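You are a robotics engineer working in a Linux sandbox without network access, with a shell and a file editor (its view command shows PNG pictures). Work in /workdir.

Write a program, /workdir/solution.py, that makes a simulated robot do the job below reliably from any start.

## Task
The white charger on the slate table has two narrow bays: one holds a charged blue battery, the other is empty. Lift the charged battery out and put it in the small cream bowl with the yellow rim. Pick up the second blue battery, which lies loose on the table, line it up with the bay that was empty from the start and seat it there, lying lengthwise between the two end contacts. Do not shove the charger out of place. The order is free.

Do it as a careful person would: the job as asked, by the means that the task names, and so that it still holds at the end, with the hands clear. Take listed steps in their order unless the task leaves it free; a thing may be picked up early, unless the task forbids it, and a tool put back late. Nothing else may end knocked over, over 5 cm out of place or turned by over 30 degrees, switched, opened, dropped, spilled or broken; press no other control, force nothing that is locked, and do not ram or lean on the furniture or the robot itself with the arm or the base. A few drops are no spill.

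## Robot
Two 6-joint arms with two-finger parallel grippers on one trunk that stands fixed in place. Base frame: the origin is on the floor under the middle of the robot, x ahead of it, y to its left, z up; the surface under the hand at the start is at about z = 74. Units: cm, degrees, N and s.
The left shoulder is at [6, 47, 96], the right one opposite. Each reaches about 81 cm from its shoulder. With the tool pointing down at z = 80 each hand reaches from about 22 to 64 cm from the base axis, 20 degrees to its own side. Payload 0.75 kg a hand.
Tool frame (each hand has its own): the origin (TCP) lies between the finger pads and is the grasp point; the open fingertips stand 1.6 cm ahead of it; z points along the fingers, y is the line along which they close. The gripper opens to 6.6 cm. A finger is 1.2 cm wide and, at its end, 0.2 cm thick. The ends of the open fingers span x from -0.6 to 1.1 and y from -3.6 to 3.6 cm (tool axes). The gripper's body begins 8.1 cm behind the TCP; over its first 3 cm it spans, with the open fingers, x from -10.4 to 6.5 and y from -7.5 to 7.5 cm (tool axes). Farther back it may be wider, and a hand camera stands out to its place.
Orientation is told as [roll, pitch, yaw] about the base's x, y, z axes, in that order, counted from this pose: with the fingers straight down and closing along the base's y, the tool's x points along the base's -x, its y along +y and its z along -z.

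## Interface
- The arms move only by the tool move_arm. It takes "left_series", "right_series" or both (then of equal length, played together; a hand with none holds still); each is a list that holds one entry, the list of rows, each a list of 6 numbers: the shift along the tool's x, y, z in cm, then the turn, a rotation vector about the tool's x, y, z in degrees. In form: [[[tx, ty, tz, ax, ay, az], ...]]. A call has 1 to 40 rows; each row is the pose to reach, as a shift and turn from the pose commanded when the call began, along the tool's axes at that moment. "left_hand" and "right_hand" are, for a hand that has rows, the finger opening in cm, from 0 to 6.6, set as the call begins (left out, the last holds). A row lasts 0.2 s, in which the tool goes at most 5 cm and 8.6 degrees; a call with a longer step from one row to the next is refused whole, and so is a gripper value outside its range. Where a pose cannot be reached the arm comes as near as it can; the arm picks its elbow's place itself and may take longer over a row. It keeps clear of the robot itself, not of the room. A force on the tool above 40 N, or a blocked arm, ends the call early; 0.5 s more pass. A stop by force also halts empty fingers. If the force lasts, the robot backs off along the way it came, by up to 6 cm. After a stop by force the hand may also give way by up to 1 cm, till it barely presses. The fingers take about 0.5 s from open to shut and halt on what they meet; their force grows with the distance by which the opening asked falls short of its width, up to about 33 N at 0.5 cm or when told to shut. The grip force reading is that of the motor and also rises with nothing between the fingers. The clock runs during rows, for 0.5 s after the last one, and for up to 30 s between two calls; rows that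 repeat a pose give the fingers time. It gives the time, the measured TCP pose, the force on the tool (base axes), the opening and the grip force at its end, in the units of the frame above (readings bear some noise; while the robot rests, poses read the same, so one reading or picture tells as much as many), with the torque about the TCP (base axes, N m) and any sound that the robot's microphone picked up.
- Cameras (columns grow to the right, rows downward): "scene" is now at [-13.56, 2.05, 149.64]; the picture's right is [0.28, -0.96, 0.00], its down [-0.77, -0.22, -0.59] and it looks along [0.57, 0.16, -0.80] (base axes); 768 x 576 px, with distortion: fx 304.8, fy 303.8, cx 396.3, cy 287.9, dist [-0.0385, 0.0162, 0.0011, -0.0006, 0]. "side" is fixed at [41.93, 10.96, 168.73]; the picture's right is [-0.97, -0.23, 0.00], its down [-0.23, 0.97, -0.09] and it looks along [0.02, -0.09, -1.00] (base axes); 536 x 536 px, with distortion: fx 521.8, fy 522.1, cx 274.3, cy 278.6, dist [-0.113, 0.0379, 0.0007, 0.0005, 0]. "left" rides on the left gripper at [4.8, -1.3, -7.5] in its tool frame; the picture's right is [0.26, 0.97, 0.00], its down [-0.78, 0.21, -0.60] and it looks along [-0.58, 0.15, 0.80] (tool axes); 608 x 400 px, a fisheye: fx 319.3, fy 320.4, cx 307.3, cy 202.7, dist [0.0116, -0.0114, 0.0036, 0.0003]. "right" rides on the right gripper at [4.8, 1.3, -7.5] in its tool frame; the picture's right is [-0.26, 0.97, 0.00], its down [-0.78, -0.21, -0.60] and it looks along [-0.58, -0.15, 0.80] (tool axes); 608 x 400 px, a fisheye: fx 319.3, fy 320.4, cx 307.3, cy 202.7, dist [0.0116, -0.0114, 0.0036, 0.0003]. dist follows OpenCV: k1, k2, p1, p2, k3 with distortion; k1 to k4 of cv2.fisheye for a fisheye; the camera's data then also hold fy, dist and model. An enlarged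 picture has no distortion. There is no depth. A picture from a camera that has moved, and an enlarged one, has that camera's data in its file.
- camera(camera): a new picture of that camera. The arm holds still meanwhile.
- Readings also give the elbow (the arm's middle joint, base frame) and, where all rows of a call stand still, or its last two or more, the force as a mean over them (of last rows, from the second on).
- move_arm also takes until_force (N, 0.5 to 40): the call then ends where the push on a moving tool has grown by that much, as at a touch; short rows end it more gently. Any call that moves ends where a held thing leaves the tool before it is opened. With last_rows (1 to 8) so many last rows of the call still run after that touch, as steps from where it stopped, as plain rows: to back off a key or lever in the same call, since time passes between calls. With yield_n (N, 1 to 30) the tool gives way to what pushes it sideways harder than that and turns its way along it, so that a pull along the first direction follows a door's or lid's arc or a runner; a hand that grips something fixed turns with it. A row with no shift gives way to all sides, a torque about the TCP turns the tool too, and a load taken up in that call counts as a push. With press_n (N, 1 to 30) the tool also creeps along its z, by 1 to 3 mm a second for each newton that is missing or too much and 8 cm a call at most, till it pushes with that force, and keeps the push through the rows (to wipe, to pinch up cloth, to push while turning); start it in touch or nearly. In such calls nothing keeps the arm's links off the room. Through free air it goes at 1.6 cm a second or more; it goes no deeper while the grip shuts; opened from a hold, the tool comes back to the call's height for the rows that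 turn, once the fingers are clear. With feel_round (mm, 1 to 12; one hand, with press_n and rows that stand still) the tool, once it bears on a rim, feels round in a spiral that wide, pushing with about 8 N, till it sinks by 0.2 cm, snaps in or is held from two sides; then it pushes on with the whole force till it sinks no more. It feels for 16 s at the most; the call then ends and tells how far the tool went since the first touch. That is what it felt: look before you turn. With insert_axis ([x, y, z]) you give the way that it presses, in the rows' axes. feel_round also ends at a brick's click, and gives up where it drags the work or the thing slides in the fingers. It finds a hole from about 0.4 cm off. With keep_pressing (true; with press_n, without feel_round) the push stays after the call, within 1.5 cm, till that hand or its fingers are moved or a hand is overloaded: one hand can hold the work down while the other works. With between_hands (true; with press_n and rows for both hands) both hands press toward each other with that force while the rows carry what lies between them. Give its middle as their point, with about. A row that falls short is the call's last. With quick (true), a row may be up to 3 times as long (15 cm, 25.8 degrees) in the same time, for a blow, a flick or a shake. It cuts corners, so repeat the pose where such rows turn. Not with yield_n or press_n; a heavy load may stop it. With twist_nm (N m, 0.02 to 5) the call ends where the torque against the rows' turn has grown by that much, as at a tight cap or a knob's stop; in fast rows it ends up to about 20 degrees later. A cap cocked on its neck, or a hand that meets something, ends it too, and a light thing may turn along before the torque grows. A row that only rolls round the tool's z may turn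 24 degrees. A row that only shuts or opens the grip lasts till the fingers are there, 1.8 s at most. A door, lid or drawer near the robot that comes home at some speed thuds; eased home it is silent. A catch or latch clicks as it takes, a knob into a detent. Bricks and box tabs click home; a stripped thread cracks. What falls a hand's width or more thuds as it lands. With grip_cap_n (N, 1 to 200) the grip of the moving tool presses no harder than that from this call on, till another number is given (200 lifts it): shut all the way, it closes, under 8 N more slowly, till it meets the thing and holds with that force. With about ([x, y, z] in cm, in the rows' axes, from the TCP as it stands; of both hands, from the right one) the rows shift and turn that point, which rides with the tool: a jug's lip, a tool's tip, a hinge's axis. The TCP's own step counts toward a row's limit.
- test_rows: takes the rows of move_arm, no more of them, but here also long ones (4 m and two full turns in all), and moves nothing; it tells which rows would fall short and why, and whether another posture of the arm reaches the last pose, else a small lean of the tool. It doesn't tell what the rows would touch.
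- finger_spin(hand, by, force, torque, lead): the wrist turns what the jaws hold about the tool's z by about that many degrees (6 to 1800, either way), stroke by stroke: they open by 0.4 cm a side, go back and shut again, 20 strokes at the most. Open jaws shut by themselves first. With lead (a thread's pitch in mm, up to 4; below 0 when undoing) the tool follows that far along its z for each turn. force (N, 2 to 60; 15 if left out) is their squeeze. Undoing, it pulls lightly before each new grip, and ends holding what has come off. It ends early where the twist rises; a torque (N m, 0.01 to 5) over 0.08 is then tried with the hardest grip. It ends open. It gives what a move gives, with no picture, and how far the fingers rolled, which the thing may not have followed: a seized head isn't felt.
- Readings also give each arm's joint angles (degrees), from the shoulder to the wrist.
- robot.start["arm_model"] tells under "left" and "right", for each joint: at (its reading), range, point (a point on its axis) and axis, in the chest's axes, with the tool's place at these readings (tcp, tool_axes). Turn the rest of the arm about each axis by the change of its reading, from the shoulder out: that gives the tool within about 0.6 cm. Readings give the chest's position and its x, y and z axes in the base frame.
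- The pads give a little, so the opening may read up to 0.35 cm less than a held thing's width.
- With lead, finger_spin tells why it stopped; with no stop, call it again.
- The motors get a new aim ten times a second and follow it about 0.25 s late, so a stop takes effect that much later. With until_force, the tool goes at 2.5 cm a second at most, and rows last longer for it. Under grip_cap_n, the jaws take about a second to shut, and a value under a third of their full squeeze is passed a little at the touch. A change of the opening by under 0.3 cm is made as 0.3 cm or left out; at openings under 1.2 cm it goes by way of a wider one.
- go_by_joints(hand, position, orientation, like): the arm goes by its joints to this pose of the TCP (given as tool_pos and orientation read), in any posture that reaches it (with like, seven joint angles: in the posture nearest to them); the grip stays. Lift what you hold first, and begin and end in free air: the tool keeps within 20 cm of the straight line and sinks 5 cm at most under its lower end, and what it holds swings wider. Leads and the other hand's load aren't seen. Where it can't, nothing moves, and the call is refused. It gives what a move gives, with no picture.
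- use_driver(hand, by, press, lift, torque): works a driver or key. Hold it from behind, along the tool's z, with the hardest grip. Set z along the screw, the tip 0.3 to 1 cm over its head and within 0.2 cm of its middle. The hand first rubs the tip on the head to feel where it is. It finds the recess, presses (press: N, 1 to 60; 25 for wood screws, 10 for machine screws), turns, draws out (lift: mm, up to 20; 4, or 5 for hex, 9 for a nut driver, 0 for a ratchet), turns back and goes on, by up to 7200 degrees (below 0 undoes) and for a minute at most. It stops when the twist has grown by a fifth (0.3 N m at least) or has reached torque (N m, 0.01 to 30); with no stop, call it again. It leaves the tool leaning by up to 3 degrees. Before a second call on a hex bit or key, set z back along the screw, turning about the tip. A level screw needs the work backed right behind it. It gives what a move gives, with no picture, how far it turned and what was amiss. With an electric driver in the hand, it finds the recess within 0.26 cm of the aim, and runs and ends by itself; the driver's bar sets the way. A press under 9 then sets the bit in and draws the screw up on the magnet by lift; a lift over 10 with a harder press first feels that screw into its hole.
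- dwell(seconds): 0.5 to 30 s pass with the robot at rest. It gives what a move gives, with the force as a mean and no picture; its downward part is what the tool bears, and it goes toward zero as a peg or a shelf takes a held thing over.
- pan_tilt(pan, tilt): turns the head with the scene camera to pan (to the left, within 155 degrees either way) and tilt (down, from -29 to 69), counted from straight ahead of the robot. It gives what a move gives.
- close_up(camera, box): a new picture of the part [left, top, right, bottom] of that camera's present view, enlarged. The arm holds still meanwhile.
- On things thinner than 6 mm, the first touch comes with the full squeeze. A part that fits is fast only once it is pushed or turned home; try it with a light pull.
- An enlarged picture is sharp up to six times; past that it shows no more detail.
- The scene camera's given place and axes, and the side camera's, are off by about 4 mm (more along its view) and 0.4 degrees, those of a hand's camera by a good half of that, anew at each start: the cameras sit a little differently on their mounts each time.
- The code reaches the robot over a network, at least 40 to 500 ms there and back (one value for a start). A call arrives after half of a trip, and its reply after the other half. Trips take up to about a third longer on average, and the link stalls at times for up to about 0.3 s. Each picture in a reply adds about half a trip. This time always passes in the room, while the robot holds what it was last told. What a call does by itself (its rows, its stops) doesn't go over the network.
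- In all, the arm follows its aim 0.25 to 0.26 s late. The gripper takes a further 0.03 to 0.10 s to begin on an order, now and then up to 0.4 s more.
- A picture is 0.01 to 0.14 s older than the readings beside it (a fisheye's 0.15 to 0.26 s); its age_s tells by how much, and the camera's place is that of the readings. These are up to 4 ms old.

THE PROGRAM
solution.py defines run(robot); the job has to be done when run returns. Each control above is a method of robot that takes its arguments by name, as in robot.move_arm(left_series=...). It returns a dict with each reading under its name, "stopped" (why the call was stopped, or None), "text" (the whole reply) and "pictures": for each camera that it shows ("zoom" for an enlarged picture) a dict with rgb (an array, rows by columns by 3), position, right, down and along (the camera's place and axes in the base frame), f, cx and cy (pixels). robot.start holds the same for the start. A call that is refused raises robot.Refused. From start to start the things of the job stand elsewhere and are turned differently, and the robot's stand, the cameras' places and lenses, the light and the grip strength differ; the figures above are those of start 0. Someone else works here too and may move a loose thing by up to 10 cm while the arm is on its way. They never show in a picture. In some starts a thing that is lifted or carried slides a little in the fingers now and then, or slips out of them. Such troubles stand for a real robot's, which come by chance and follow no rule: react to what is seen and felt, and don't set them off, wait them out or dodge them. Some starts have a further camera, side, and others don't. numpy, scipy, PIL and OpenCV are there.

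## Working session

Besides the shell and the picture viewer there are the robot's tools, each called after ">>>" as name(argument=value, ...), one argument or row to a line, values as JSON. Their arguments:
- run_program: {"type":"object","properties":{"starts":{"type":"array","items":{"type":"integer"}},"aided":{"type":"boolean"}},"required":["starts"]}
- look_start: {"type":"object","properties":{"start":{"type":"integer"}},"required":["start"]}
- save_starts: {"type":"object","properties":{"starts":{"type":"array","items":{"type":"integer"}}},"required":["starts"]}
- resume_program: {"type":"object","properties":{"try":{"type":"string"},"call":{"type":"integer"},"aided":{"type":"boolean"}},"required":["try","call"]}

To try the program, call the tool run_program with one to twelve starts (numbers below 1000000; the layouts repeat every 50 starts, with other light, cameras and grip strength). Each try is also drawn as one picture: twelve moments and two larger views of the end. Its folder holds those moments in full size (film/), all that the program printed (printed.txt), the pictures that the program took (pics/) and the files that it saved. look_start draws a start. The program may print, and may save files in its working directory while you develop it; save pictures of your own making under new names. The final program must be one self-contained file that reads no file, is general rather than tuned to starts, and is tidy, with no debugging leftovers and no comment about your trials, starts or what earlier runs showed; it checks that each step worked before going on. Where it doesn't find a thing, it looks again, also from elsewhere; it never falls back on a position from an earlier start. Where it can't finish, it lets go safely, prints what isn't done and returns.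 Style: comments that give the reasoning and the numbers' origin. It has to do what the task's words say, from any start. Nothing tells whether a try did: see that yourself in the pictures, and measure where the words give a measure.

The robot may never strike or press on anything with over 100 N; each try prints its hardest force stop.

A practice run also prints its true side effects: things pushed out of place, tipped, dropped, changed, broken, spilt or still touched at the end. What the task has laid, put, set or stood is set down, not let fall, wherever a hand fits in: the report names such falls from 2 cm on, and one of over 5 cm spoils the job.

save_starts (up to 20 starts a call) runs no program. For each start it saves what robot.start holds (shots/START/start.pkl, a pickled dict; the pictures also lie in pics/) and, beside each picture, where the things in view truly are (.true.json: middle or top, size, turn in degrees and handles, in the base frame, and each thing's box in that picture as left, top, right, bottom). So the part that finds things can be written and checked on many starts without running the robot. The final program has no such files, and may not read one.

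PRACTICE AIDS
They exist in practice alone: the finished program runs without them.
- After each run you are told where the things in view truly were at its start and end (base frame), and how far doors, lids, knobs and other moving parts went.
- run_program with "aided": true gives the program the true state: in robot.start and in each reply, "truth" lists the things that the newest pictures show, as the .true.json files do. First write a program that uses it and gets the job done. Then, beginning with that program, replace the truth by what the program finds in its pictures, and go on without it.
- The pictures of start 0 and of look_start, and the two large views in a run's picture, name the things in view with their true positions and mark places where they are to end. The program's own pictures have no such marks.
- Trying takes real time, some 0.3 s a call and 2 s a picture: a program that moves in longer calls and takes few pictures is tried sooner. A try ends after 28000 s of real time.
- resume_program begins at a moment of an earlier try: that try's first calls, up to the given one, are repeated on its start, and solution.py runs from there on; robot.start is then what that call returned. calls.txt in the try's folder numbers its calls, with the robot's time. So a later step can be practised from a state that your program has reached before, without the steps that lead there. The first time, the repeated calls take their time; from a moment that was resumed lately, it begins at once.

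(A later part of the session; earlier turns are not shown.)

View /workdir/runs/008_start7/fits0.png

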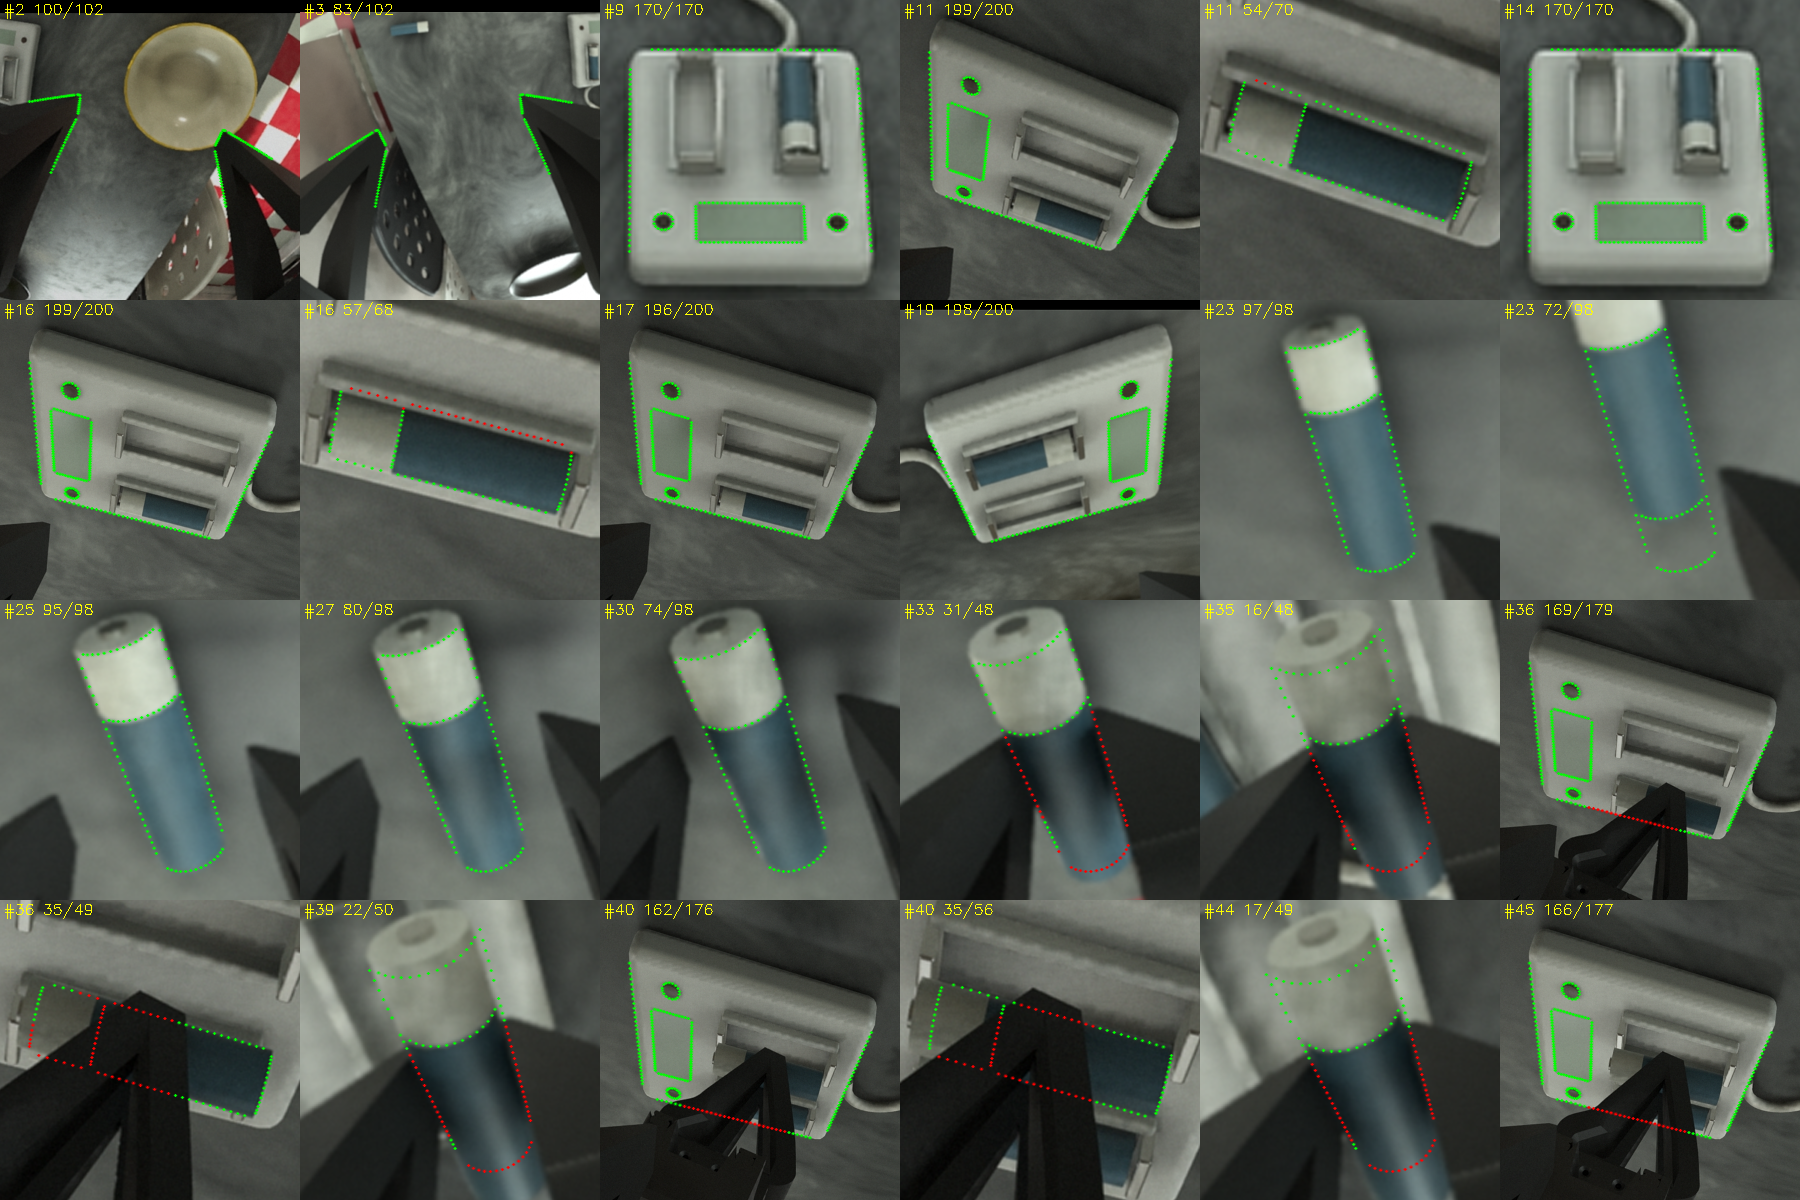

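```bash
cd /workdir && wc -l src/*.py dev/trace.py && cat src/a_head.py src/b_vision.py
```

```text
  143 src/a_head.py
  438 src/b_vision.py
  231 src/c_arm.py
  513 src/d_job.py
   74 dev/trace.py
 1399 total
"""Swap the batteries ("cells") of a two-bay charger.

The head camera finds charger, bowl and cells to about a centimetre. All finer work
is done with the hand cameras, by fitting 3-D outlines of the known things to the
edges in a picture. One hand seats the loose cell while the other hand's camera
watches from the side; then the charged cell goes to the bowl, by way of the table
where no single arm reaches both. Every step is checked and, if need be, redone.

Units are cm and degrees. A pose is a 4 x 4 matrix in the base frame.
"""
import contextlib
import itertools

import cv2
import numpy as np
from scipy.ndimage import correlate1d, maximum_filter1d
from scipy.spatial import ConvexHull
from scipy.spatial.transform import Rotation

# ---- Sizes of the things, measured in enlarged pictures -----------------------------
TABLE_Z = 74.0                      # given with the robot
WORK_AREA = ((18, 76), (-48, 38))   # x and y range of the table that the arms can serve
DECK_X, DECK_Z = 18.0, 84.0         # front edge and top of the robot's own deck

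# Cell frame: origin in the middle, x from the white end to the blue end.
CELL_R, CELL_HALF, BAND_X = 0.715, 2.45, -1.15

# Charger frame: origin in the middle of the top face, x from the display to the bays.
CHARGER_HALF, CHARGER_H, EDGE_R = (5.85, 5.0), 2.0, 0.62
DISPLAY_X, DISPLAY_Y = (-4.85, -2.85), 2.25
LAMP_X, LAMP_Y, LAMP_R, LAMP_H = -3.85, 3.6, 0.39, 0.09
BAY_X, BAY_Y = 1.55, 2.2
BAY_HALF = (2.65, 0.85)             # inside: a cell has 0.2 of play each way lengthwise
WALL, RAIL_H, CONTACT_H = 0.3, 0.5, 1.2
CORD_H = 8.0                        # the cord arches this high behind the charger

BOWL_R, BOWL_H, BOWL_FLOOR = 7.4, 5.6, 0.8

# Hand frame: the tool's axes, with the origin midway between the fingers' ends.
TIP_IN_TOOL = (0.3, 0.0, 1.6)
TIP_HALF, TIP_THICK = 0.51, 0.16
WIDE_OPEN = 6.6

EX, EY, EZ = np.eye(3)
DOWN = np.diag([-1.0, 1.0, -1.0])   # tool axes at orientation [0, 0, 0]


class Trouble(Exception):
    """A step did not work. The job looks afresh and tries again."""


# ---- Geometry -----------------------------------------------------------------------
def unit(v):
    return v / (np.linalg.norm(v, axis=-1, keepdims=True) + 1e-12)


def turn(rotvec):
    return cv2.Rodrigues(np.radians(np.asarray(rotvec, float)))[0]


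def rotvec_of(rotation):
    return Rotation.from_matrix(rotation).as_rotvec(degrees=True)


def wrap(angle):
    return (angle + 180) % 360 - 180


def heading(v):
    return np.degrees(np.arctan2(v[1], v[0]))


def frame(rotation=np.eye(3), place=(0, 0, 0)):
    pose = np.eye(4)
    pose[:3, :3], pose[:3, 3] = rotation, place
    return pose


def level(place, yaw):
    return frame(turn(EZ * yaw), place)


def inv(pose):
    return frame(pose[:3, :3].T, -pose[:3, :3].T @ pose[:3, 3])


def apply(pose, points):
    return np.asarray(points, float) @ pose[:3, :3].T + pose[:3, 3]


def shifted(pose, shift):
    return frame(pose[:3, :3], pose[:3, 3] + shift)


def nudged(pose, change):
    """The pose shifted by change[:3] and turned about its own origin by change[3:]."""
    return frame(turn(change[3:]) @ pose[:3, :3], pose[:3, 3] + change[:3])


def change_between(pose, goal):
    """The change for which nudged(pose, change) is the goal."""
    return np.r_[goal[:3, 3] - pose[:3, 3], rotvec_of(goal[:3, :3] @ pose[:3, :3].T)]


def apart(a, b):
    """Distance between two poses as seen from above."""
    return np.linalg.norm(a[:2, 3] - b[:2, 3])


def rolled(cell, roll, up=EZ):
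    """The same cell, its frame turned about the axis to stand upright and then by roll."""
    x = cell[:3, 0]
    y = unit(np.cross(up, x))
    return frame(np.stack([x, y, np.cross(x, y)], 1) @ turn(EX * roll), cell[:3, 3])


def eased(rows):
    """Shares of a way that needs so many rows at full pace, slowing down to its end."""
    return np.sin(np.linspace(0, np.pi / 2, int(1.5 * rows) + 3)[1:])


def corners(*ranges):
    return np.array(list(itertools.product(*ranges)), float)


def solid(points):
    """A convex body, as the planes of its faces."""
    return ConvexHull(points).equations


def unhidden(points, eye, solids):
    """Which points can be seen from the eye, past the solids."""
    seen = np.ones(len(points), bool)
    for planes in solids:
        height = planes[:, :3] @ eye + planes[:, 3]
        slope = (points - eye) @ planes[:, :3].T
        crossing = -height / np.where(np.abs(slope) < 1e-9, 1e-9, slope)
        enters = np.where(slope < 0, crossing, 0).max(1)
        leaves = np.where(slope >= 0, crossing, 1).min(1)
        seen &= np.maximum(enters, 0) >= np.minimum(leaves, 1)
    return seen


# ---- Pictures -----------------------------------------------------------------------
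class View:
    """A picture, the camera's pose (x right, y down, z along) and what blocks its sight."""

    def __init__(self, picture, pose=None):
        self.lens = picture
        axes = np.array([picture["right"], picture["down"], picture["along"]]).T
        told = frame(Rotation.from_matrix(axes).as_matrix(), picture["position"])
        self.pose = told if pose is None else pose
        self.solids = []
        # Slate and charger are both grey, so the median tint is the camera's colour cast.
        rgb = picture["rgb"].astype(np.float32)
        some = rgb[::4, ::4].reshape(-1, 3)
        some = some[(some.mean(1) > 40) & (some.max(1) < 245)]
        if len(some):
            rgb /= np.median(some / some.mean(1, keepdims=True), axis=0)
        self.rgb = rgb

    @property
    def eye(self):
        return self.pose[:3, 3]

    def pixels(self, points, pose=None):
        lens = self.lens
        x, y, z = np.moveaxis(apply(inv(self.pose if pose is None else pose), points), -1, 0)
        if lens.get("model") == "fisheye":
            r = np.hypot(x, y) + 1e-12
            angle = np.arctan2(r, z)
            gain = angle * np.polyval([*lens["dist"][::-1], 1], angle ** 2) / r
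            x, y = x * gain, y * gain
        else:
            x, y = x / np.maximum(z, 1e-3), y / np.maximum(z, 1e-3)
            if lens.get("dist") is not None:
                k1, k2, p1, p2, k3 = lens["dist"]
                r2 = x * x + y * y
                gain = np.polyval([k3, k2, k1, 1], r2)
                x, y = (x * gain + 2 * p1 * x * y + p2 * (r2 + 2 * x * x),
                        y * gain + 2 * p2 * x * y + p1 * (r2 + 2 * y * y))
        return np.stack([lens["cx"] + lens["f"] * x,
                         lens["cy"] + lens.get("fy", lens["f"]) * y], -1)

    def px_per_cm(self, point):
        return self.lens["f"] / np.linalg.norm(point - self.eye)

    def covers(self, pixels):
        size = np.array(self.rgb.shape[1::-1])
        return ((pixels > 3) & (pixels < size - 4)).all(-1)

    def sees(self, points):
        flat = points.reshape(-1, 3)
        seen = self.covers(self.pixels(flat)) & unhidden(flat, self.eye, self.solids)
        return seen.reshape(points.shape[:-1])

    def colours(self, pixels, blur=0):
        rgb = cv2.GaussianBlur(self.rgb, (0, 0), blur) if blur > 0.4 else self.rgb
        pixels = pixels.astype(np.float32)
        return cv2.remap(rgb, pixels[..., 0], pixels[..., 1], cv2.INTER_LINEAR,
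                         borderMode=cv2.BORDER_REPLICATE)

    def from_above(self, area, z, step):
        """The picture laid on the plane at height z: grid points, colours, visibility."""
        xs, ys = (np.arange(low, high, step) for low, high in area)
        grid = np.stack(np.meshgrid(xs, ys, [z], indexing="ij"), -1)[:, :, 0]
        seen = self.sees(grid)
        middle = grid[seen].mean(0) if seen.any() else grid.mean((0, 1))
        return grid, self.colours(self.pixels(grid), 0.4 * step * self.px_per_cm(middle)), seen

    def box_round(self, points, square):
        """A box in this picture that holds the points, for an enlargement."""
        pixels, size = self.pixels(points), np.array(self.rgb.shape[1::-1])
        low, high = pixels.min(0), pixels.max(0)
        span = np.maximum(high - low, size[0] / 6)      # sharp up to six times
        span = np.minimum(span.max(), size.min()) if square else np.minimum(span, size)
        low = np.clip((low + high - span) / 2, 0, size - span)
        return [int(v) for v in (*low, *(low + span))]


def along_sight(view, point, z):
    """The point at height z that the view shows in the same place."""
    return view.eye + (point - view.eye) * (z - view.eye[2]) / (point[2] - view.eye[2])


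def around(place, radius):
    return [(v - radius, v + radius) for v in place[:2]]


# Tints are taken relative to brightness, which makes them hold in light and shade.
def bright(c):
    return c.mean(-1)


def green(c):
    return (c[..., 1] - (c[..., 0] + c[..., 2]) / 2) / (bright(c) + 10)


def blue(c):
    return (c[..., 2] - c[..., 0]) / (bright(c) + 10)


def yellow(c):
    return (np.minimum(c[..., 0], c[..., 1]) - c[..., 2]) / (bright(c) + 10)


# Kinds of edge: each rates the step from the colour inside an outline to that outside.
def dark_edge(inner, outer):
    return (bright(outer) - bright(inner)) * (bright(inner) < 0.85 * bright(outer))


def light_edge(inner, outer):
    return dark_edge(outer, inner)


def green_edge(inner, outer):
    return (bright(outer) - bright(inner)) * (green(inner) - green(outer) > 0.012)


def blue_edge(inner, outer):
    return np.linalg.norm(inner - outer, axis=-1) * (blue(inner) - blue(outer) > 0.05)


# ---- Outlines: rows of points, each with its tangent, outward direction and kind ------
def line(a, b, outward, kind, count):
    a, b = np.array(a, float), np.array(b, float)
    points = a + (b - a) * (np.arange(count)[:, None] + 0.5) / count
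    return (points, np.tile(unit(b - a), (count, 1)), np.tile(outward, (count, 1)),
            np.full(count, kind))


def rod_side(a, b, radius, outward, kind, count, eye):
    """The line along which a rod with the axis a-b turns away from the eye."""
    points, along, _, kinds = line(a, b, outward, kind, count)
    to_eye = eye - points[0] - along[0] * ((eye - points[0]) @ along[0])
    sideways = unit(np.cross(along[0], to_eye))
    sideways *= np.sign(sideways @ outward)
    lean = min(radius / np.linalg.norm(to_eye), 0.99)
    normal = unit(to_eye) * lean + sideways * np.sqrt(1 - lean ** 2)
    return points + radius * normal, along, np.tile(normal, (count, 1)), kinds


def arc(centre, u, v, radius, half_angle, kind, count, outward=None):
    angle = np.radians(half_angle * ((2 * np.arange(count)[:, None] + 1) / count - 1))
    radial = np.cos(angle) * u + np.sin(angle) * v
    return (centre + radius * radial, np.cos(angle) * v - np.sin(angle) * u,
            radial if outward is None else np.tile(outward, (count, 1)), np.full(count, kind))


def joined(parts):
    return [np.concatenate(column) for column in zip(*parts)]


def charger_outline(eye, first_eye):
    """Display, lamps and the body's rounded top edges. Edges that face the camera are
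    left out; first_eye decides which, so that the list stays the same during a fit."""
    (near, far), (half_x, half_y), r = DISPLAY_X, CHARGER_HALF, EDGE_R
    parts = []
    for s, x in ((-1, near), (1, far)):
        parts.append(line([x, 0.1 - DISPLAY_Y, 0], [x, DISPLAY_Y - 0.1, 0], s * EX, green_edge, 24))
        parts.append(line([near + 0.1, s * DISPLAY_Y, 0], [far - 0.1, s * DISPLAY_Y, 0],
                          s * EY, green_edge, 12))
        lamp = np.array([LAMP_X, s * LAMP_Y, 0])
        rim = arc(lamp, EX, EY, LAMP_R, 180, dark_edge, 16)
        rim[0][:, 2] = LAMP_H * (rim[2] @ (first_eye - lamp) < 0)   # its far side stands up
        parts.append(rim)
        if s * first_eye[1] < half_y:
            y, x = s * (half_y - r), half_x - r - 0.2
            parts.append(rod_side([-x, y, -r], [x, y, -r], r, s * EY + 0.3 * EZ,
                                  light_edge, 36, eye))
        if s * first_eye[0] < half_x:
            x, y = s * (half_x - r), half_y - r - 0.2
            parts.append(rod_side([x, -y, -r], [x, y, -r], r, s * EX + 0.3 * EZ,
                                  light_edge, 30, eye))
    return joined(parts)


def cell_outline(eye, _):
    """Both sides, and the near halves of the two ends and of the band's border."""
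    facing = unit(eye * [0, 1, 1])
    across = np.cross(EX, facing)
    parts = [arc(EX * x, facing, across, CELL_R, 60, kind, 14, outward)
             for x, kind, outward in ((CELL_HALF, blue_edge, EX), (BAND_X, blue_edge, -EX),
                                      (-CELL_HALF, light_edge, -EX))]
    for side in (across, -across):
        parts.append(rod_side(EX * (BAND_X + 0.1), EX * (CELL_HALF - 0.1), CELL_R, side,
                              blue_edge, 22, eye))
        parts.append(rod_side(EX * (0.1 - CELL_HALF), EX * (BAND_X - 0.1), CELL_R, side,
                              light_edge, 6, eye))
    return joined(parts)


def finger_outline(_, __):
    """The ends of the wide open fingers as their own camera sees them."""
    parts = []
    for s in (1, -1):
        outer = np.array([TIP_HALF, s * (WIDE_OPEN / 2 + TIP_THICK), 0])
        near, far = corners((TIP_HALF, -TIP_HALF), [s * WIDE_OPEN / 2], [0])
        back, pad = np.array([0.198, s * 0.439, -1]), np.array([-0.333, s * 0.088, -1])
        parts += [line(outer + 0.15 * back, outer + 2.6 * back, s * EY, dark_edge, 20),
                  line(outer, near, EZ, dark_edge, 3),
                  line(near - 0.1 * EX, far + 0.1 * EX, -s * EY, dark_edge, 8),
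                  line(far + 0.15 * pad, far + 3 * pad, -s * EY, dark_edge, 20)]
    return joined(parts)


def finger_solids(hand, opening):
    """Each finger as a wedge and the block behind it, 0.1 too large all round."""
    solids = []
    for s in (1, -1):
        y = s * (opening / 2 + np.array([-0.05, 0.3, 2.3, 3.4]))
        wedge = [corners((-0.61, 0.61), y[:2], [0.1]), corners((-2.1, 1.5), y[[0, 2]], [-4.5])]
        block = corners((-2.1, 1.6), y[[0, 3]], (-4.5, -9.7))
        solids += [solid(apply(hand, np.vstack(wedge))), solid(apply(hand, block))]
    return solids


def bay_solids(charger):
    """The contacts at the ends of both bays, and the rails along their sides."""
    (half_x, half_y), wall = BAY_HALF, np.array([0, WALL])
    boxes = []
    for y, s in itertools.product((BAY_Y, -BAY_Y), (1, -1)):
        boxes += [corners(BAY_X + s * (half_x + wall), (y - half_y, y + half_y), (0, CONTACT_H + 0.05)),
                  corners((BAY_X - half_x, BAY_X + half_x), y + s * (half_y + wall), (0, RAIL_H + 0.05))]
    return [solid(apply(charger, box)) for box in boxes]


def cell_solid(cell):
    return solid(apply(cell, corners((-2.7, 2.7), (-0.85, 0.85), (-0.85, 0.85))))


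# ---- Fitting an outline to the edges in pictures --------------------------------------
def find_edges(view, pixels, normals, kinds, reach):
    """Along each normal, the offset of the best edge of its kind within reach (pixels)."""
    step = max(0.5, reach / 30)
    count = int(reach / step) + 8
    offsets = np.arange(-count, count + 1) * step
    lines = pixels[:, None] + offsets[:, None] * normals[:, None]
    along = normals[:, None, ::-1] * [-1, 1]
    colours = np.mean([view.colours(lines + k * along) for k in range(-2, 3)], axis=0)
    taps = np.arange(-7, 8)
    weights = np.maximum(taps, 0) * np.exp(-taps ** 2 / 12.5)   # half a Gaussian's slope
    outer = correlate1d(colours, weights / weights.sum(), axis=1)
    inner = correlate1d(colours, weights[::-1] / weights.sum(), axis=1)
    rating = np.zeros(colours.shape[:2])
    for kind in set(kinds):
        rating[kinds == kind] = kind(inner[kinds == kind], outer[kinds == kind])
    best = 8 + np.argmax((rating * np.exp(-0.5 * (offsets / reach) ** 2))[:, 8:-8], axis=1)
    before, peak, after = (rating[np.arange(len(best)), best + k] for k in (-1, 0, 1))
    between = 0.5 * (before - after) / np.minimum(before - 2 * peak + after, -1e-6)
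    found = (peak > 4) & (best > 8) & (best < len(offsets) - 9)     # 4 is above the grain
    return offsets[best] + step * np.clip(between, -1, 1), found


def fit(views, outline, guess, spread, reach):
    """Move a thing from its guessed pose until its outline lies on the pictures' edges.

    spread says how far the guess may be off, as shift and turn along the thing's own
    axes; reach (cm) is how far edges are sought at first. Returns the pose and the
    number of outline points that lie on an edge and that are in sight.
    """
    spread = np.array(spread, float)
    first_eyes = [apply(inv(guess), view.eye) for view in views]

    def pose_at(x):
        return guess @ nudged(np.eye(4), x)

    def shape(x, k):
        pose = pose_at(x)
        points, along, outward, kinds = outline(apply(inv(pose), views[k].eye), first_eyes[k])
        return apply(pose, points), along @ pose[:3, :3].T, outward @ pose[:3, :3].T, kinds

    def misses(x):
        return np.concatenate([
            ((views[k].pixels(shape(x, k)[0]) - edge) * normals).sum(1)[found]
            for k, (edge, normals, found) in enumerate(matches)])

    x = np.zeros(6)
    widest = max(3.0, reach * max(view.px_per_cm(guess[:3, 3]) for view in views))
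    for pixel_reach in [widest, *np.geomspace(widest, 3, 6), 3]:
        matches, in_sight = [], 0
        for k, view in enumerate(views):
            points, along, outward, kinds = shape(x, k)
            pixels = view.pixels(points)
            normals = unit(view.pixels(points + 0.01 * along) - pixels)[:, ::-1] * [-1, 1]
            side = ((view.pixels(points + 0.01 * outward) - pixels) * normals).sum(1)
            normals *= np.where(side < 0, -1, 1)[:, None]
            offsets, found = find_edges(view, pixels, normals, kinds, pixel_reach)
            seen = view.sees(points)
            in_sight += seen.sum()
            matches.append((pixels + offsets[:, None] * normals, normals, found & seen))
        miss = misses(x)
        slopes = np.stack([(misses(x + 1e-3 * e) - miss) / 1e-3 for e in np.eye(6)], 1)
        step = np.zeros(6)
        for scale in np.geomspace(pixel_reach, max(pixel_reach / 5, 0.8), 6):
            weight = (1 + ((miss + slopes @ step) / scale) ** 2) ** -2 / max(scale, 1) ** 2
            step = -np.linalg.solve(slopes.T @ (weight[:, None] * slopes) + np.diag(spread ** -2),
                                    slopes.T @ (weight * miss) + x / spread ** 2)
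        x += step
    return pose_at(x), int((np.abs(misses(x)) < 1.3).sum()), int(in_sight)


# ---- Finding things from scratch ------------------------------------------------------
def fit_charger(view, guess, spread, reach):
    """The charger's pose, or None unless most of a fair part of its outline is there."""
    pose, hits, in_sight = fit([view], charger_outline, guess, spread, reach)
    return pose if hits >= max(60, 0.6 * in_sight) else None


def charger_guesses(view, area):
    """The best few matches of the charger's top view, in brightness and in green."""
    step, half = 0.4, 23        # the pattern is 18 cm wide: the body and some table
    grid, colours, seen = view.from_above(area, TABLE_Z + CHARGER_H, step)
    if seen.sum() < 500:
        return []
    maps = [np.where(seen, m, np.median(m[seen])).astype(np.float32)
            for m in (np.log(bright(colours) + 10), np.clip(green(colours), -0.05, 0.15))]
    offsets = np.stack(np.mgrid[-half:half + 1, -half:half + 1], -1) * step
    matches = []
    for yaw in range(0, 360, 6):
        x, y = np.moveaxis(offsets @ turn(EZ * yaw)[:2, :2], -1, 0)
        body = (abs(x) < CHARGER_HALF[0]) & (abs(y) < CHARGER_HALF[1])
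        display = (x > DISPLAY_X[0]) & (x < DISPLAY_X[1]) & (abs(y) < DISPLAY_Y)
        lamps = np.hypot(x - LAMP_X, abs(y) - LAMP_Y) < LAMP_R + 0.1
        score = sum(cv2.matchTemplate(m, pattern.astype(np.float32), cv2.TM_CCOEFF_NORMED)
                    for m, pattern in zip(maps, (body - 0.3 * display - lamps, display)))
        i, j = np.unravel_index(np.argmax(score), score.shape)
        matches.append((score[i, j], level(grid[i + half, j + half], yaw)))
    return [pose for _, pose in sorted(matches, key=lambda m: -m[0])[:4]]


def find_charger(view, area):
    for guess in charger_guesses(view, area):
        pose = fit_charger(view, guess, [1, 1, 1, 4, 4, 4], 1.0)
        if pose is not None:
            return pose
    return None


def find_bowl(view, area):
    """The bowl's foot: where a circle of its size is yellower than just outside of it."""
    step = 0.25
    grid, colours, seen = view.from_above([(a - 9, b + 9) for a, b in area],
                                          TABLE_Z + BOWL_H, step)
    tint = cv2.dilate(yellow(colours), np.ones((3, 3)))     # the rim is thin
    edge = int(9 / step)

    def ring(image, radius, angle):
        i, j = edge + np.round(radius / step * np.array([np.cos(angle), np.sin(angle)])).astype(int)
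        return image[i:i + len(image) - 2 * edge, j:j + image.shape[1] - 2 * edge]

    votes = voters = 0
    for angle in np.linspace(0, 2 * np.pi, 48, endpoint=False):
        both = ring(seen, BOWL_R - 0.3, angle) & ring(seen, BOWL_R + 1.2, angle)
        rise = ring(tint, BOWL_R - 0.3, angle) - ring(tint, BOWL_R + 1.2, angle)
        votes = votes + both * np.clip(rise / 0.25, -1, 1)
        voters = voters + both
    score = cv2.GaussianBlur(votes / np.maximum(voters, 20), (0, 0), 1.5)
    i, j = np.unravel_index(np.argmax(score), score.shape)
    if score[i, j] < 0.5:
        return None
    return level(grid[i + edge, j + edge] - EZ * BOWL_H, 0)


def blue_spots(view, area, z):
    """The middles of patches that are bluer than their surroundings, largest first."""
    step = 0.25
    grid, colours, seen = view.from_above(area, z, step)
    tint = np.clip(128 + 100 * blue(colours), 0, 255).astype(np.uint8)
    excess = (tint.astype(float) - np.maximum(cv2.medianBlur(tint, 31), 120)) / 100
    mask = (seen & (excess > 0.2)).astype(np.uint8)
    mask = cv2.morphologyEx(mask, cv2.MORPH_CLOSE, np.ones((3, 3)))     # bridge highlights
    count, labels = cv2.connectedComponents(mask)
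    patches = sorted((grid[labels == k] for k in range(1, count)), key=len, reverse=True)
    # The blue part covers 5 cm2, more when seen aslant and less when partly hidden.
    return [p.mean(0) for p in patches if 1.2 < len(p) * step ** 2 < 20]


def on_cell(view, poses, xs, ys):
    """Colours and visibility of points so far along and across each of the cells."""
    poses = np.array(poses)
    centre, axis = poses[:, None, :3, 3], poses[:, None, :3, 0]
    across = unit(np.cross(axis, view.eye - centre))
    x, y = corners(xs, ys, [0])[:, :2].T[:, :, None]
    height = np.sqrt(np.maximum(CELL_R ** 2 - y ** 2, 0))
    points = centre + x * axis + y * across + height * np.cross(across, axis)
    blur = 0.08 * view.px_per_cm(poses[0, :3, 3])
    return view.colours(view.pixels(points), blur), view.sees(points)


def cell_likeness(view, poses):
    """For each pose, up to 1: blue where a cell there would be blue, and not round it."""
    def blue_share(xs, ys):
        colours, seen = on_cell(view, poses, xs, ys)
        blueness = np.clip((blue(colours) - 0.08) / 0.2, 0, 1)
        return (blueness * seen).sum(1) / np.maximum(seen.sum(1), 0.4 * seen.shape[1])

    body, on_top = np.linspace(BAND_X + 0.2, CELL_HALF - 0.2, 8), (-0.45, 0, 0.45)
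    ends = BAND_X - 0.6, BAND_X - 0.25, CELL_HALF + 0.25, CELL_HALF + 0.6
    return blue_share(body, on_top) - 0.5 * (blue_share(body, (-1, 1)) + blue_share(ends, on_top))


def flipped(cell):
    """The cell with the same blue part, but with its white end on the other side."""
    return cell @ level([BAND_X + CELL_HALF, 0, 0], 180)


def find_cells(view, area, z):
    """The cells that lie level at about this height, the clearest first. The white end
    is taken to be the brighter one, which may be wrong on anything but the dark table."""
    blue_middle, found = (BAND_X + CELL_HALF) / 2, []
    for spot in blue_spots(view, area, z)[:6]:
        poses = [level(spot, yaw) @ frame(place=[x - blue_middle, y, 0]) for yaw, x, y in
                 corners(range(0, 180, 8), np.arange(-0.9, 1, 0.3), (-0.25, 0, 0.25))]
        likeness = cell_likeness(view, poses)
        cell = poses[np.argmax(likeness)]
        both = [cell, flipped(cell)]
        glow = bright(on_cell(view, both, (-2.1, -1.8, -1.5), (-0.3, 0, 0.3))[0]).mean(1)
        if likeness.max() > 0.4 and all(apart(cell, other) > 1.3 for _, other in found):
            found.append((likeness.max(), both[np.argmax(glow)]))
    return [cell for _, cell in sorted(found, key=lambda pair: -pair[0])]


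def fit_cell(view, guess, changes, spread, either_way=False):
    """A cell's exact pose, or None. The colours pick one of the changes to the guess
    (small ones rather than large), and from there the outline is fitted."""
    poses = [guess @ nudged(np.eye(4), change) for change in changes]
    size = np.linalg.norm(changes / np.maximum(abs(changes).max(0), 1e-6), axis=1)
    start = poses[np.argmax(cell_likeness(view, poses) - 0.06 * size)]
    pose, hits, in_sight = fit([view], cell_outline, start, spread, 0.4)
    if either_way:
        other = fit([view], cell_outline, flipped(pose), spread, 0.2)
        if other[1] > hits + 5:
            pose, hits, in_sight = other
    return pose if hits >= max(20, 0.45 * in_sight) else None


def refind_cell(view, guess, either_way=False):
    """The exact pose of a cell that is within about a centimetre of the guess, or None."""
    changes = corners(np.arange(-1.5, 1.6, 0.25), np.arange(-0.75, 0.8, 0.25), [0], [0], [0], (-10, -5, 0, 5, 10))
    return fit_cell(view, guess, changes, [0.5, 0.5, 0.5, 0.01, 6, 6], either_way)
```

```bash
cd /workdir && cat src/c_arm.py
```

```text
# ---- The arms -----------------------------------------------------------------------
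JOINTS = [0, 1, 3, 4, 5, 6]     # waist, shoulder, elbow, forearm, wrist, roll
TIP = frame(place=TIP_IN_TOOL)


def leaning(yaw, pitch):
    """Hand axes with the fingers pointing down, but leaning toward the yaw's direction."""
    return turn(EZ * yaw) @ turn(EY * -pitch) @ DOWN


class Arm:
    """One arm with its camera. Two errors lie between a command and the fingers: friction
    makes each joint lag its aim, and each joint truly stands a little off its reading."""

    def __init__(self, robot, name, readings):
        self.robot, self.name, self.readings = robot, name, readings
        self.side = 1 if name == "left" else -1
        model = readings["arm_model"][name]
        chest = frame(np.array(readings["chest axes"]).T, readings["chest position"])
        self.home = np.array(model["at"])[JOINTS]
        self.points = apply(chest, model["point"])[JOINTS]
        self.axes = unit(np.array(model["axis"])[JOINTS]) @ chest[:3, :3].T
        tool_axes = Rotation.from_matrix(np.array(model["tool_axes"]).T).as_matrix()
        self.home_hand = chest @ frame(tool_axes, model["tcp"]) @ TIP
        self.low, self.high = np.array(model["range"])[JOINTS].T + [[2], [-2]]
        self.low[[2, 4]] = 30, 10   # elbow and wrist stay clear of their singular, straight poses
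        self.offsets = np.zeros(6)          # true minus read angles
        self.shift = np.zeros(3)            # takes up the head camera's error
        self.calibrated = False
        self.lag_errors = np.zeros((2, 6))  # learned, for falling and for rising angles
        self.aim, self.aim_known = self.joints + self.usual_lags(self.joints).mean(0), False
        self.shut = False
        self.held = None                    # pose of a held cell in the hand frame
        self.lens = readings["pictures"][name]
        self.camera = inv(self.hand) @ View(self.lens).pose

    def reading(self, key):
        return np.array(self.readings[f"{self.name}_{key}"])

    @property
    def joints(self):
        return self.reading("joint angles")[JOINTS]

    # -- kinematics
    def forward(self, angles):
        """The hand's pose, and how it changes per degree of each joint."""
        pose, points, axes = np.eye(4), [], []
        for point, axis, angle in zip(self.points, self.axes, angles - self.home):
            points.append(apply(pose, point))
            axes.append(pose[:3, :3] @ axis)
            rotation = turn(axis * angle)
            pose = pose @ frame(rotation, point - rotation @ point)
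        pose = pose @ self.home_hand
        return pose, np.hstack([np.radians(np.cross(axes, pose[:3, 3] - points)), axes]).T

    def hand_at(self, joints):
        return shifted(self.forward(joints + self.offsets)[0], self.shift)

    def rounding(self):
        """Angles read to 0.1 degrees only, the tool's place to 0.1 mm: this is the rest."""
        return self.reading("tool_pos") - (self.forward(self.joints)[0] @ inv(TIP))[:3, 3]

    @property
    def hand(self):
        return shifted(self.hand_at(self.joints), self.rounding())

    def joints_for(self, hand, near=None):
        """The joint readings for a hand pose (Newton's method), or None if out of reach."""
        hand = shifted(hand, -self.shift)
        wrist = apply(hand @ inv(self.home_hand), self.points[4])
        if np.linalg.norm(wrist - self.points[1]) > 60:         # 60.6 with a straight elbow
            return None
        angles = (self.home if near is None else near) + self.offsets
        for _ in range(30):
            pose, slopes = self.forward(angles)
            step = np.linalg.lstsq(slopes, change_between(pose, hand), rcond=None)[0]
            angles = wrap(angles + step * min(1, 30 / (abs(step).max() + 1e-9)))
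            angles[[2, 4]] = np.maximum(angles[[2, 4]], (20, 5))
            if abs(step).max() < 0.03:
                joints = angles - self.offsets
                return joints if ((joints > self.low) & (joints < self.high)).all() else None
        return None

    def strain(self, hand):
        """0 for an easy posture and about 1 where just enough room for corrections is left."""
        joints = self.joints_for(hand)
        if joints is None:
            return np.inf
        room = np.minimum(joints - self.low, self.high - joints) - [5, 2, 6, 5, 6, 12]
        if room.min() < 0:
            return np.inf
        return (np.maximum(1 - room / [20, 8, 20, 90, 25, 40], 0) ** 2).sum()

    def correct(self, seen, true):
        """A thing that seemed to be at one pose is at another, and so is the hand. The
        blame is shared by how far off each part usually is: the wrist's joints most."""
        goal = true @ inv(seen) @ self.hand
        doubt = np.array([0.6, 0.5, 0.5, 2.5, 2.5, 2.5, 0.6, 0.6, 0.3])
        for _ in range(3):
            slopes = np.hstack([self.forward(self.joints + self.offsets)[1], np.eye(6, 3)])
            step = doubt * (np.linalg.pinv(slopes * doubt) @ change_between(self.hand, goal))
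            self.offsets, self.shift = self.offsets + step[:6], self.shift + step[6:]

    # -- moving
    def usual_lags(self, joints):
        """Aim minus angle for falling and for rising angles, measured in small steps.
        Shoulder and elbow also sag, and the shoulder's friction grows with its load."""
        reach = np.linalg.norm((self.forward(joints)[0][:3, 3] - self.points[1])[:2])
        lifting = -0.4 - 2.35 * min(1, (reach / 55) ** 2)
        return np.array([[-0.17, lifting, -0.85, -0.17, -0.22, -0.25],
                         [0.17, -0.3, 0.1, 0.17, 0.22, 0.25]])

    def send(self, aims, **options):
        """Command joint aims as rows, split up to keep under 5 cm and 8.6 degrees a row."""
        def tool(aim):
            return self.forward(aim)[0] @ inv(TIP)

        steps = [self.aim]
        for aim in aims:
            change = change_between(tool(steps[-1]), tool(aim))
            extra = int(max(np.linalg.norm(change[:3]) / 4.4, np.linalg.norm(change[3:]) / 7.6))
            steps += list(np.linspace(steps[-1], aim, extra + 2)[1:])
        for first in range(1, len(steps), 40):
            origin, part = inv(tool(self.aim)), steps[first:first + 40]
            rows = [change_between(np.eye(4), origin @ tool(aim)).tolist() for aim in part]
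            reply = self.robot.move_arm(**{f"{self.name}_series": [rows]}, **options)
            self.readings.update(reply)
            self.aim = part[-1]
            if reply["stopped"] or abs(self.aim - self.joints).max() > 8:
                self.aim = self.joints + self.usual_lags(self.joints).mean(0)
                self.aim_known = False
                raise Trouble(f"the {self.name} arm was stopped: {reply['stopped']}")

    def drive(self, goals):
        """Go through joint readings, one a row, with each aim ahead by the joint's lag."""
        before = joints = self.joints
        lags, way, aims = self.aim - joints, np.zeros(6), []
        for goal in goals:
            moves = abs(goal - joints) > 0.04
            way = np.where(moves, np.sign(goal - joints), way)
            falling, rising = self.usual_lags(goal) + self.lag_errors
            lags = np.where(moves, np.where(way > 0, rising, falling), lags)
            joints = np.where(moves, goal, joints)
            aims.append(joints + lags)
        self.send(aims + aims[-1:])
        # A joint that has moved, or that failed to, tells how much lag it really has.
        short = (joints - self.joints) * way
        telling = ((self.joints - before) * way > 0.05) | (short > 0.05)
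        for j in np.flatnonzero(telling):
            self.lag_errors[int(way[j] > 0), j] += 0.6 * np.clip(short[j], -0.6, 0.6) * way[j]
        self.lag_errors = np.clip(self.lag_errors, -0.8, 0.8)

    def follow(self, hands):
        goals, rounding = [self.joints], self.rounding()
        for hand in hands:
            goals.append(self.joints_for(shifted(hand, -rounding), goals[-1]))
            if goals[-1] is None:
                raise Trouble(f"the {self.name} arm cannot reach along its way")
        self.drive(goals[1:])

    def move(self, goal, pace=0.6):
        """A straight move of at most pace cm a row."""
        start = self.hand
        change = change_between(start, goal)
        length = max(np.linalg.norm(change[:3]), np.linalg.norm(change[3:]) / 4)
        self.follow([nudged(start, change * share) for share in eased(length / pace)])

    def inch(self, goal):
        """A move of up to a centimetre or so, good to about 0.4 mm sideways. Waist and
        elbow, whose friction would blur it, stand still, at the price of a slight tilt;
        the shoulder, which is worst at turning back, only joins in for a real step."""
        slopes = self.forward(self.joints + self.offsets)[1]
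        change = change_between(self.hand, goal)
        for used, served in (([1, 3, 4, 5], [0, 1, 2, 5]), ([3, 4, 5], [0, 1, 5])):
            step = np.zeros(6)
            step[used] = np.linalg.solve(slopes[np.ix_(served, used)], change[served])
            if not -0.3 < step[1] < 0.06:
                break
        self.drive([self.joints + step * share for share in eased(abs(step).max() / 0.6)])

    def home_in(self, goal):
        """Inch on till the readings show the hand there."""
        for _ in range(3):
            miss = goal[:3, 3] - self.hand[:3, 3]
            if np.linalg.norm(miss[:2]) < 0.05 and -0.08 < miss[2] < 0.3:
                break
            self.inch(goal)

    def settle_aim(self):
        """Rows are relative to the last aim, which is unknown at first and after a stop.
        One absolute move, on the spot and in free air, makes it known."""
        if not self.aim_known:
            tool = self.forward(self.aim)[0] @ inv(TIP)
            angles = Rotation.from_matrix(tool[:3, :3] @ DOWN).as_euler("xyz", degrees=True)
            self.readings.update(self.robot.go_by_joints(
                hand=self.name, position=tool[:3, 3].tolist(), orientation=angles.tolist(),
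                like=self.reading("joint angles").tolist()))
            self.aim_known = True

    def set_fingers(self, opening):
        self.shut = opening == 0
        self.send([self.aim], **{f"{self.name}_hand": opening})

    def holds(self):
        """Whether the fingers have shut on a cell; the pads give by up to 0.35."""
        return self.shut and 2 * CELL_R - 0.55 < self.reading("opening") < 2 * CELL_R + 0.25

    # -- seeing
    def solids(self):
        return finger_solids(self.hand, self.reading("opening"))

    def look(self, zoom_on=None):
        """A new view from the hand, enlarged on the given points if there are any."""
        pose = self.hand @ self.camera
        if zoom_on is None:
            picture = self.robot.camera(camera=self.name)["pictures"][self.name]
        else:
            box = View(self.lens, pose).box_round(zoom_on, square=True)
            picture = self.robot.close_up(camera=self.name, box=box)["pictures"]["zoom"]
        view = View(picture, pose)
        view.solids = self.solids()
        return view

    def calibrate_camera(self):
        """The camera sits some 2 mm off its given place. Its view of the fingers tells how."""
        view = self.look()
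        view.solids = []
        hand, hits, _ = fit([view], finger_outline, self.hand, [0.2, 0.2, 0.25, 0.3, 0.3, 0.3], 0.8)
        if hits >= 50:
            self.camera = inv(hand) @ view.pose
        return hits >= 50
```

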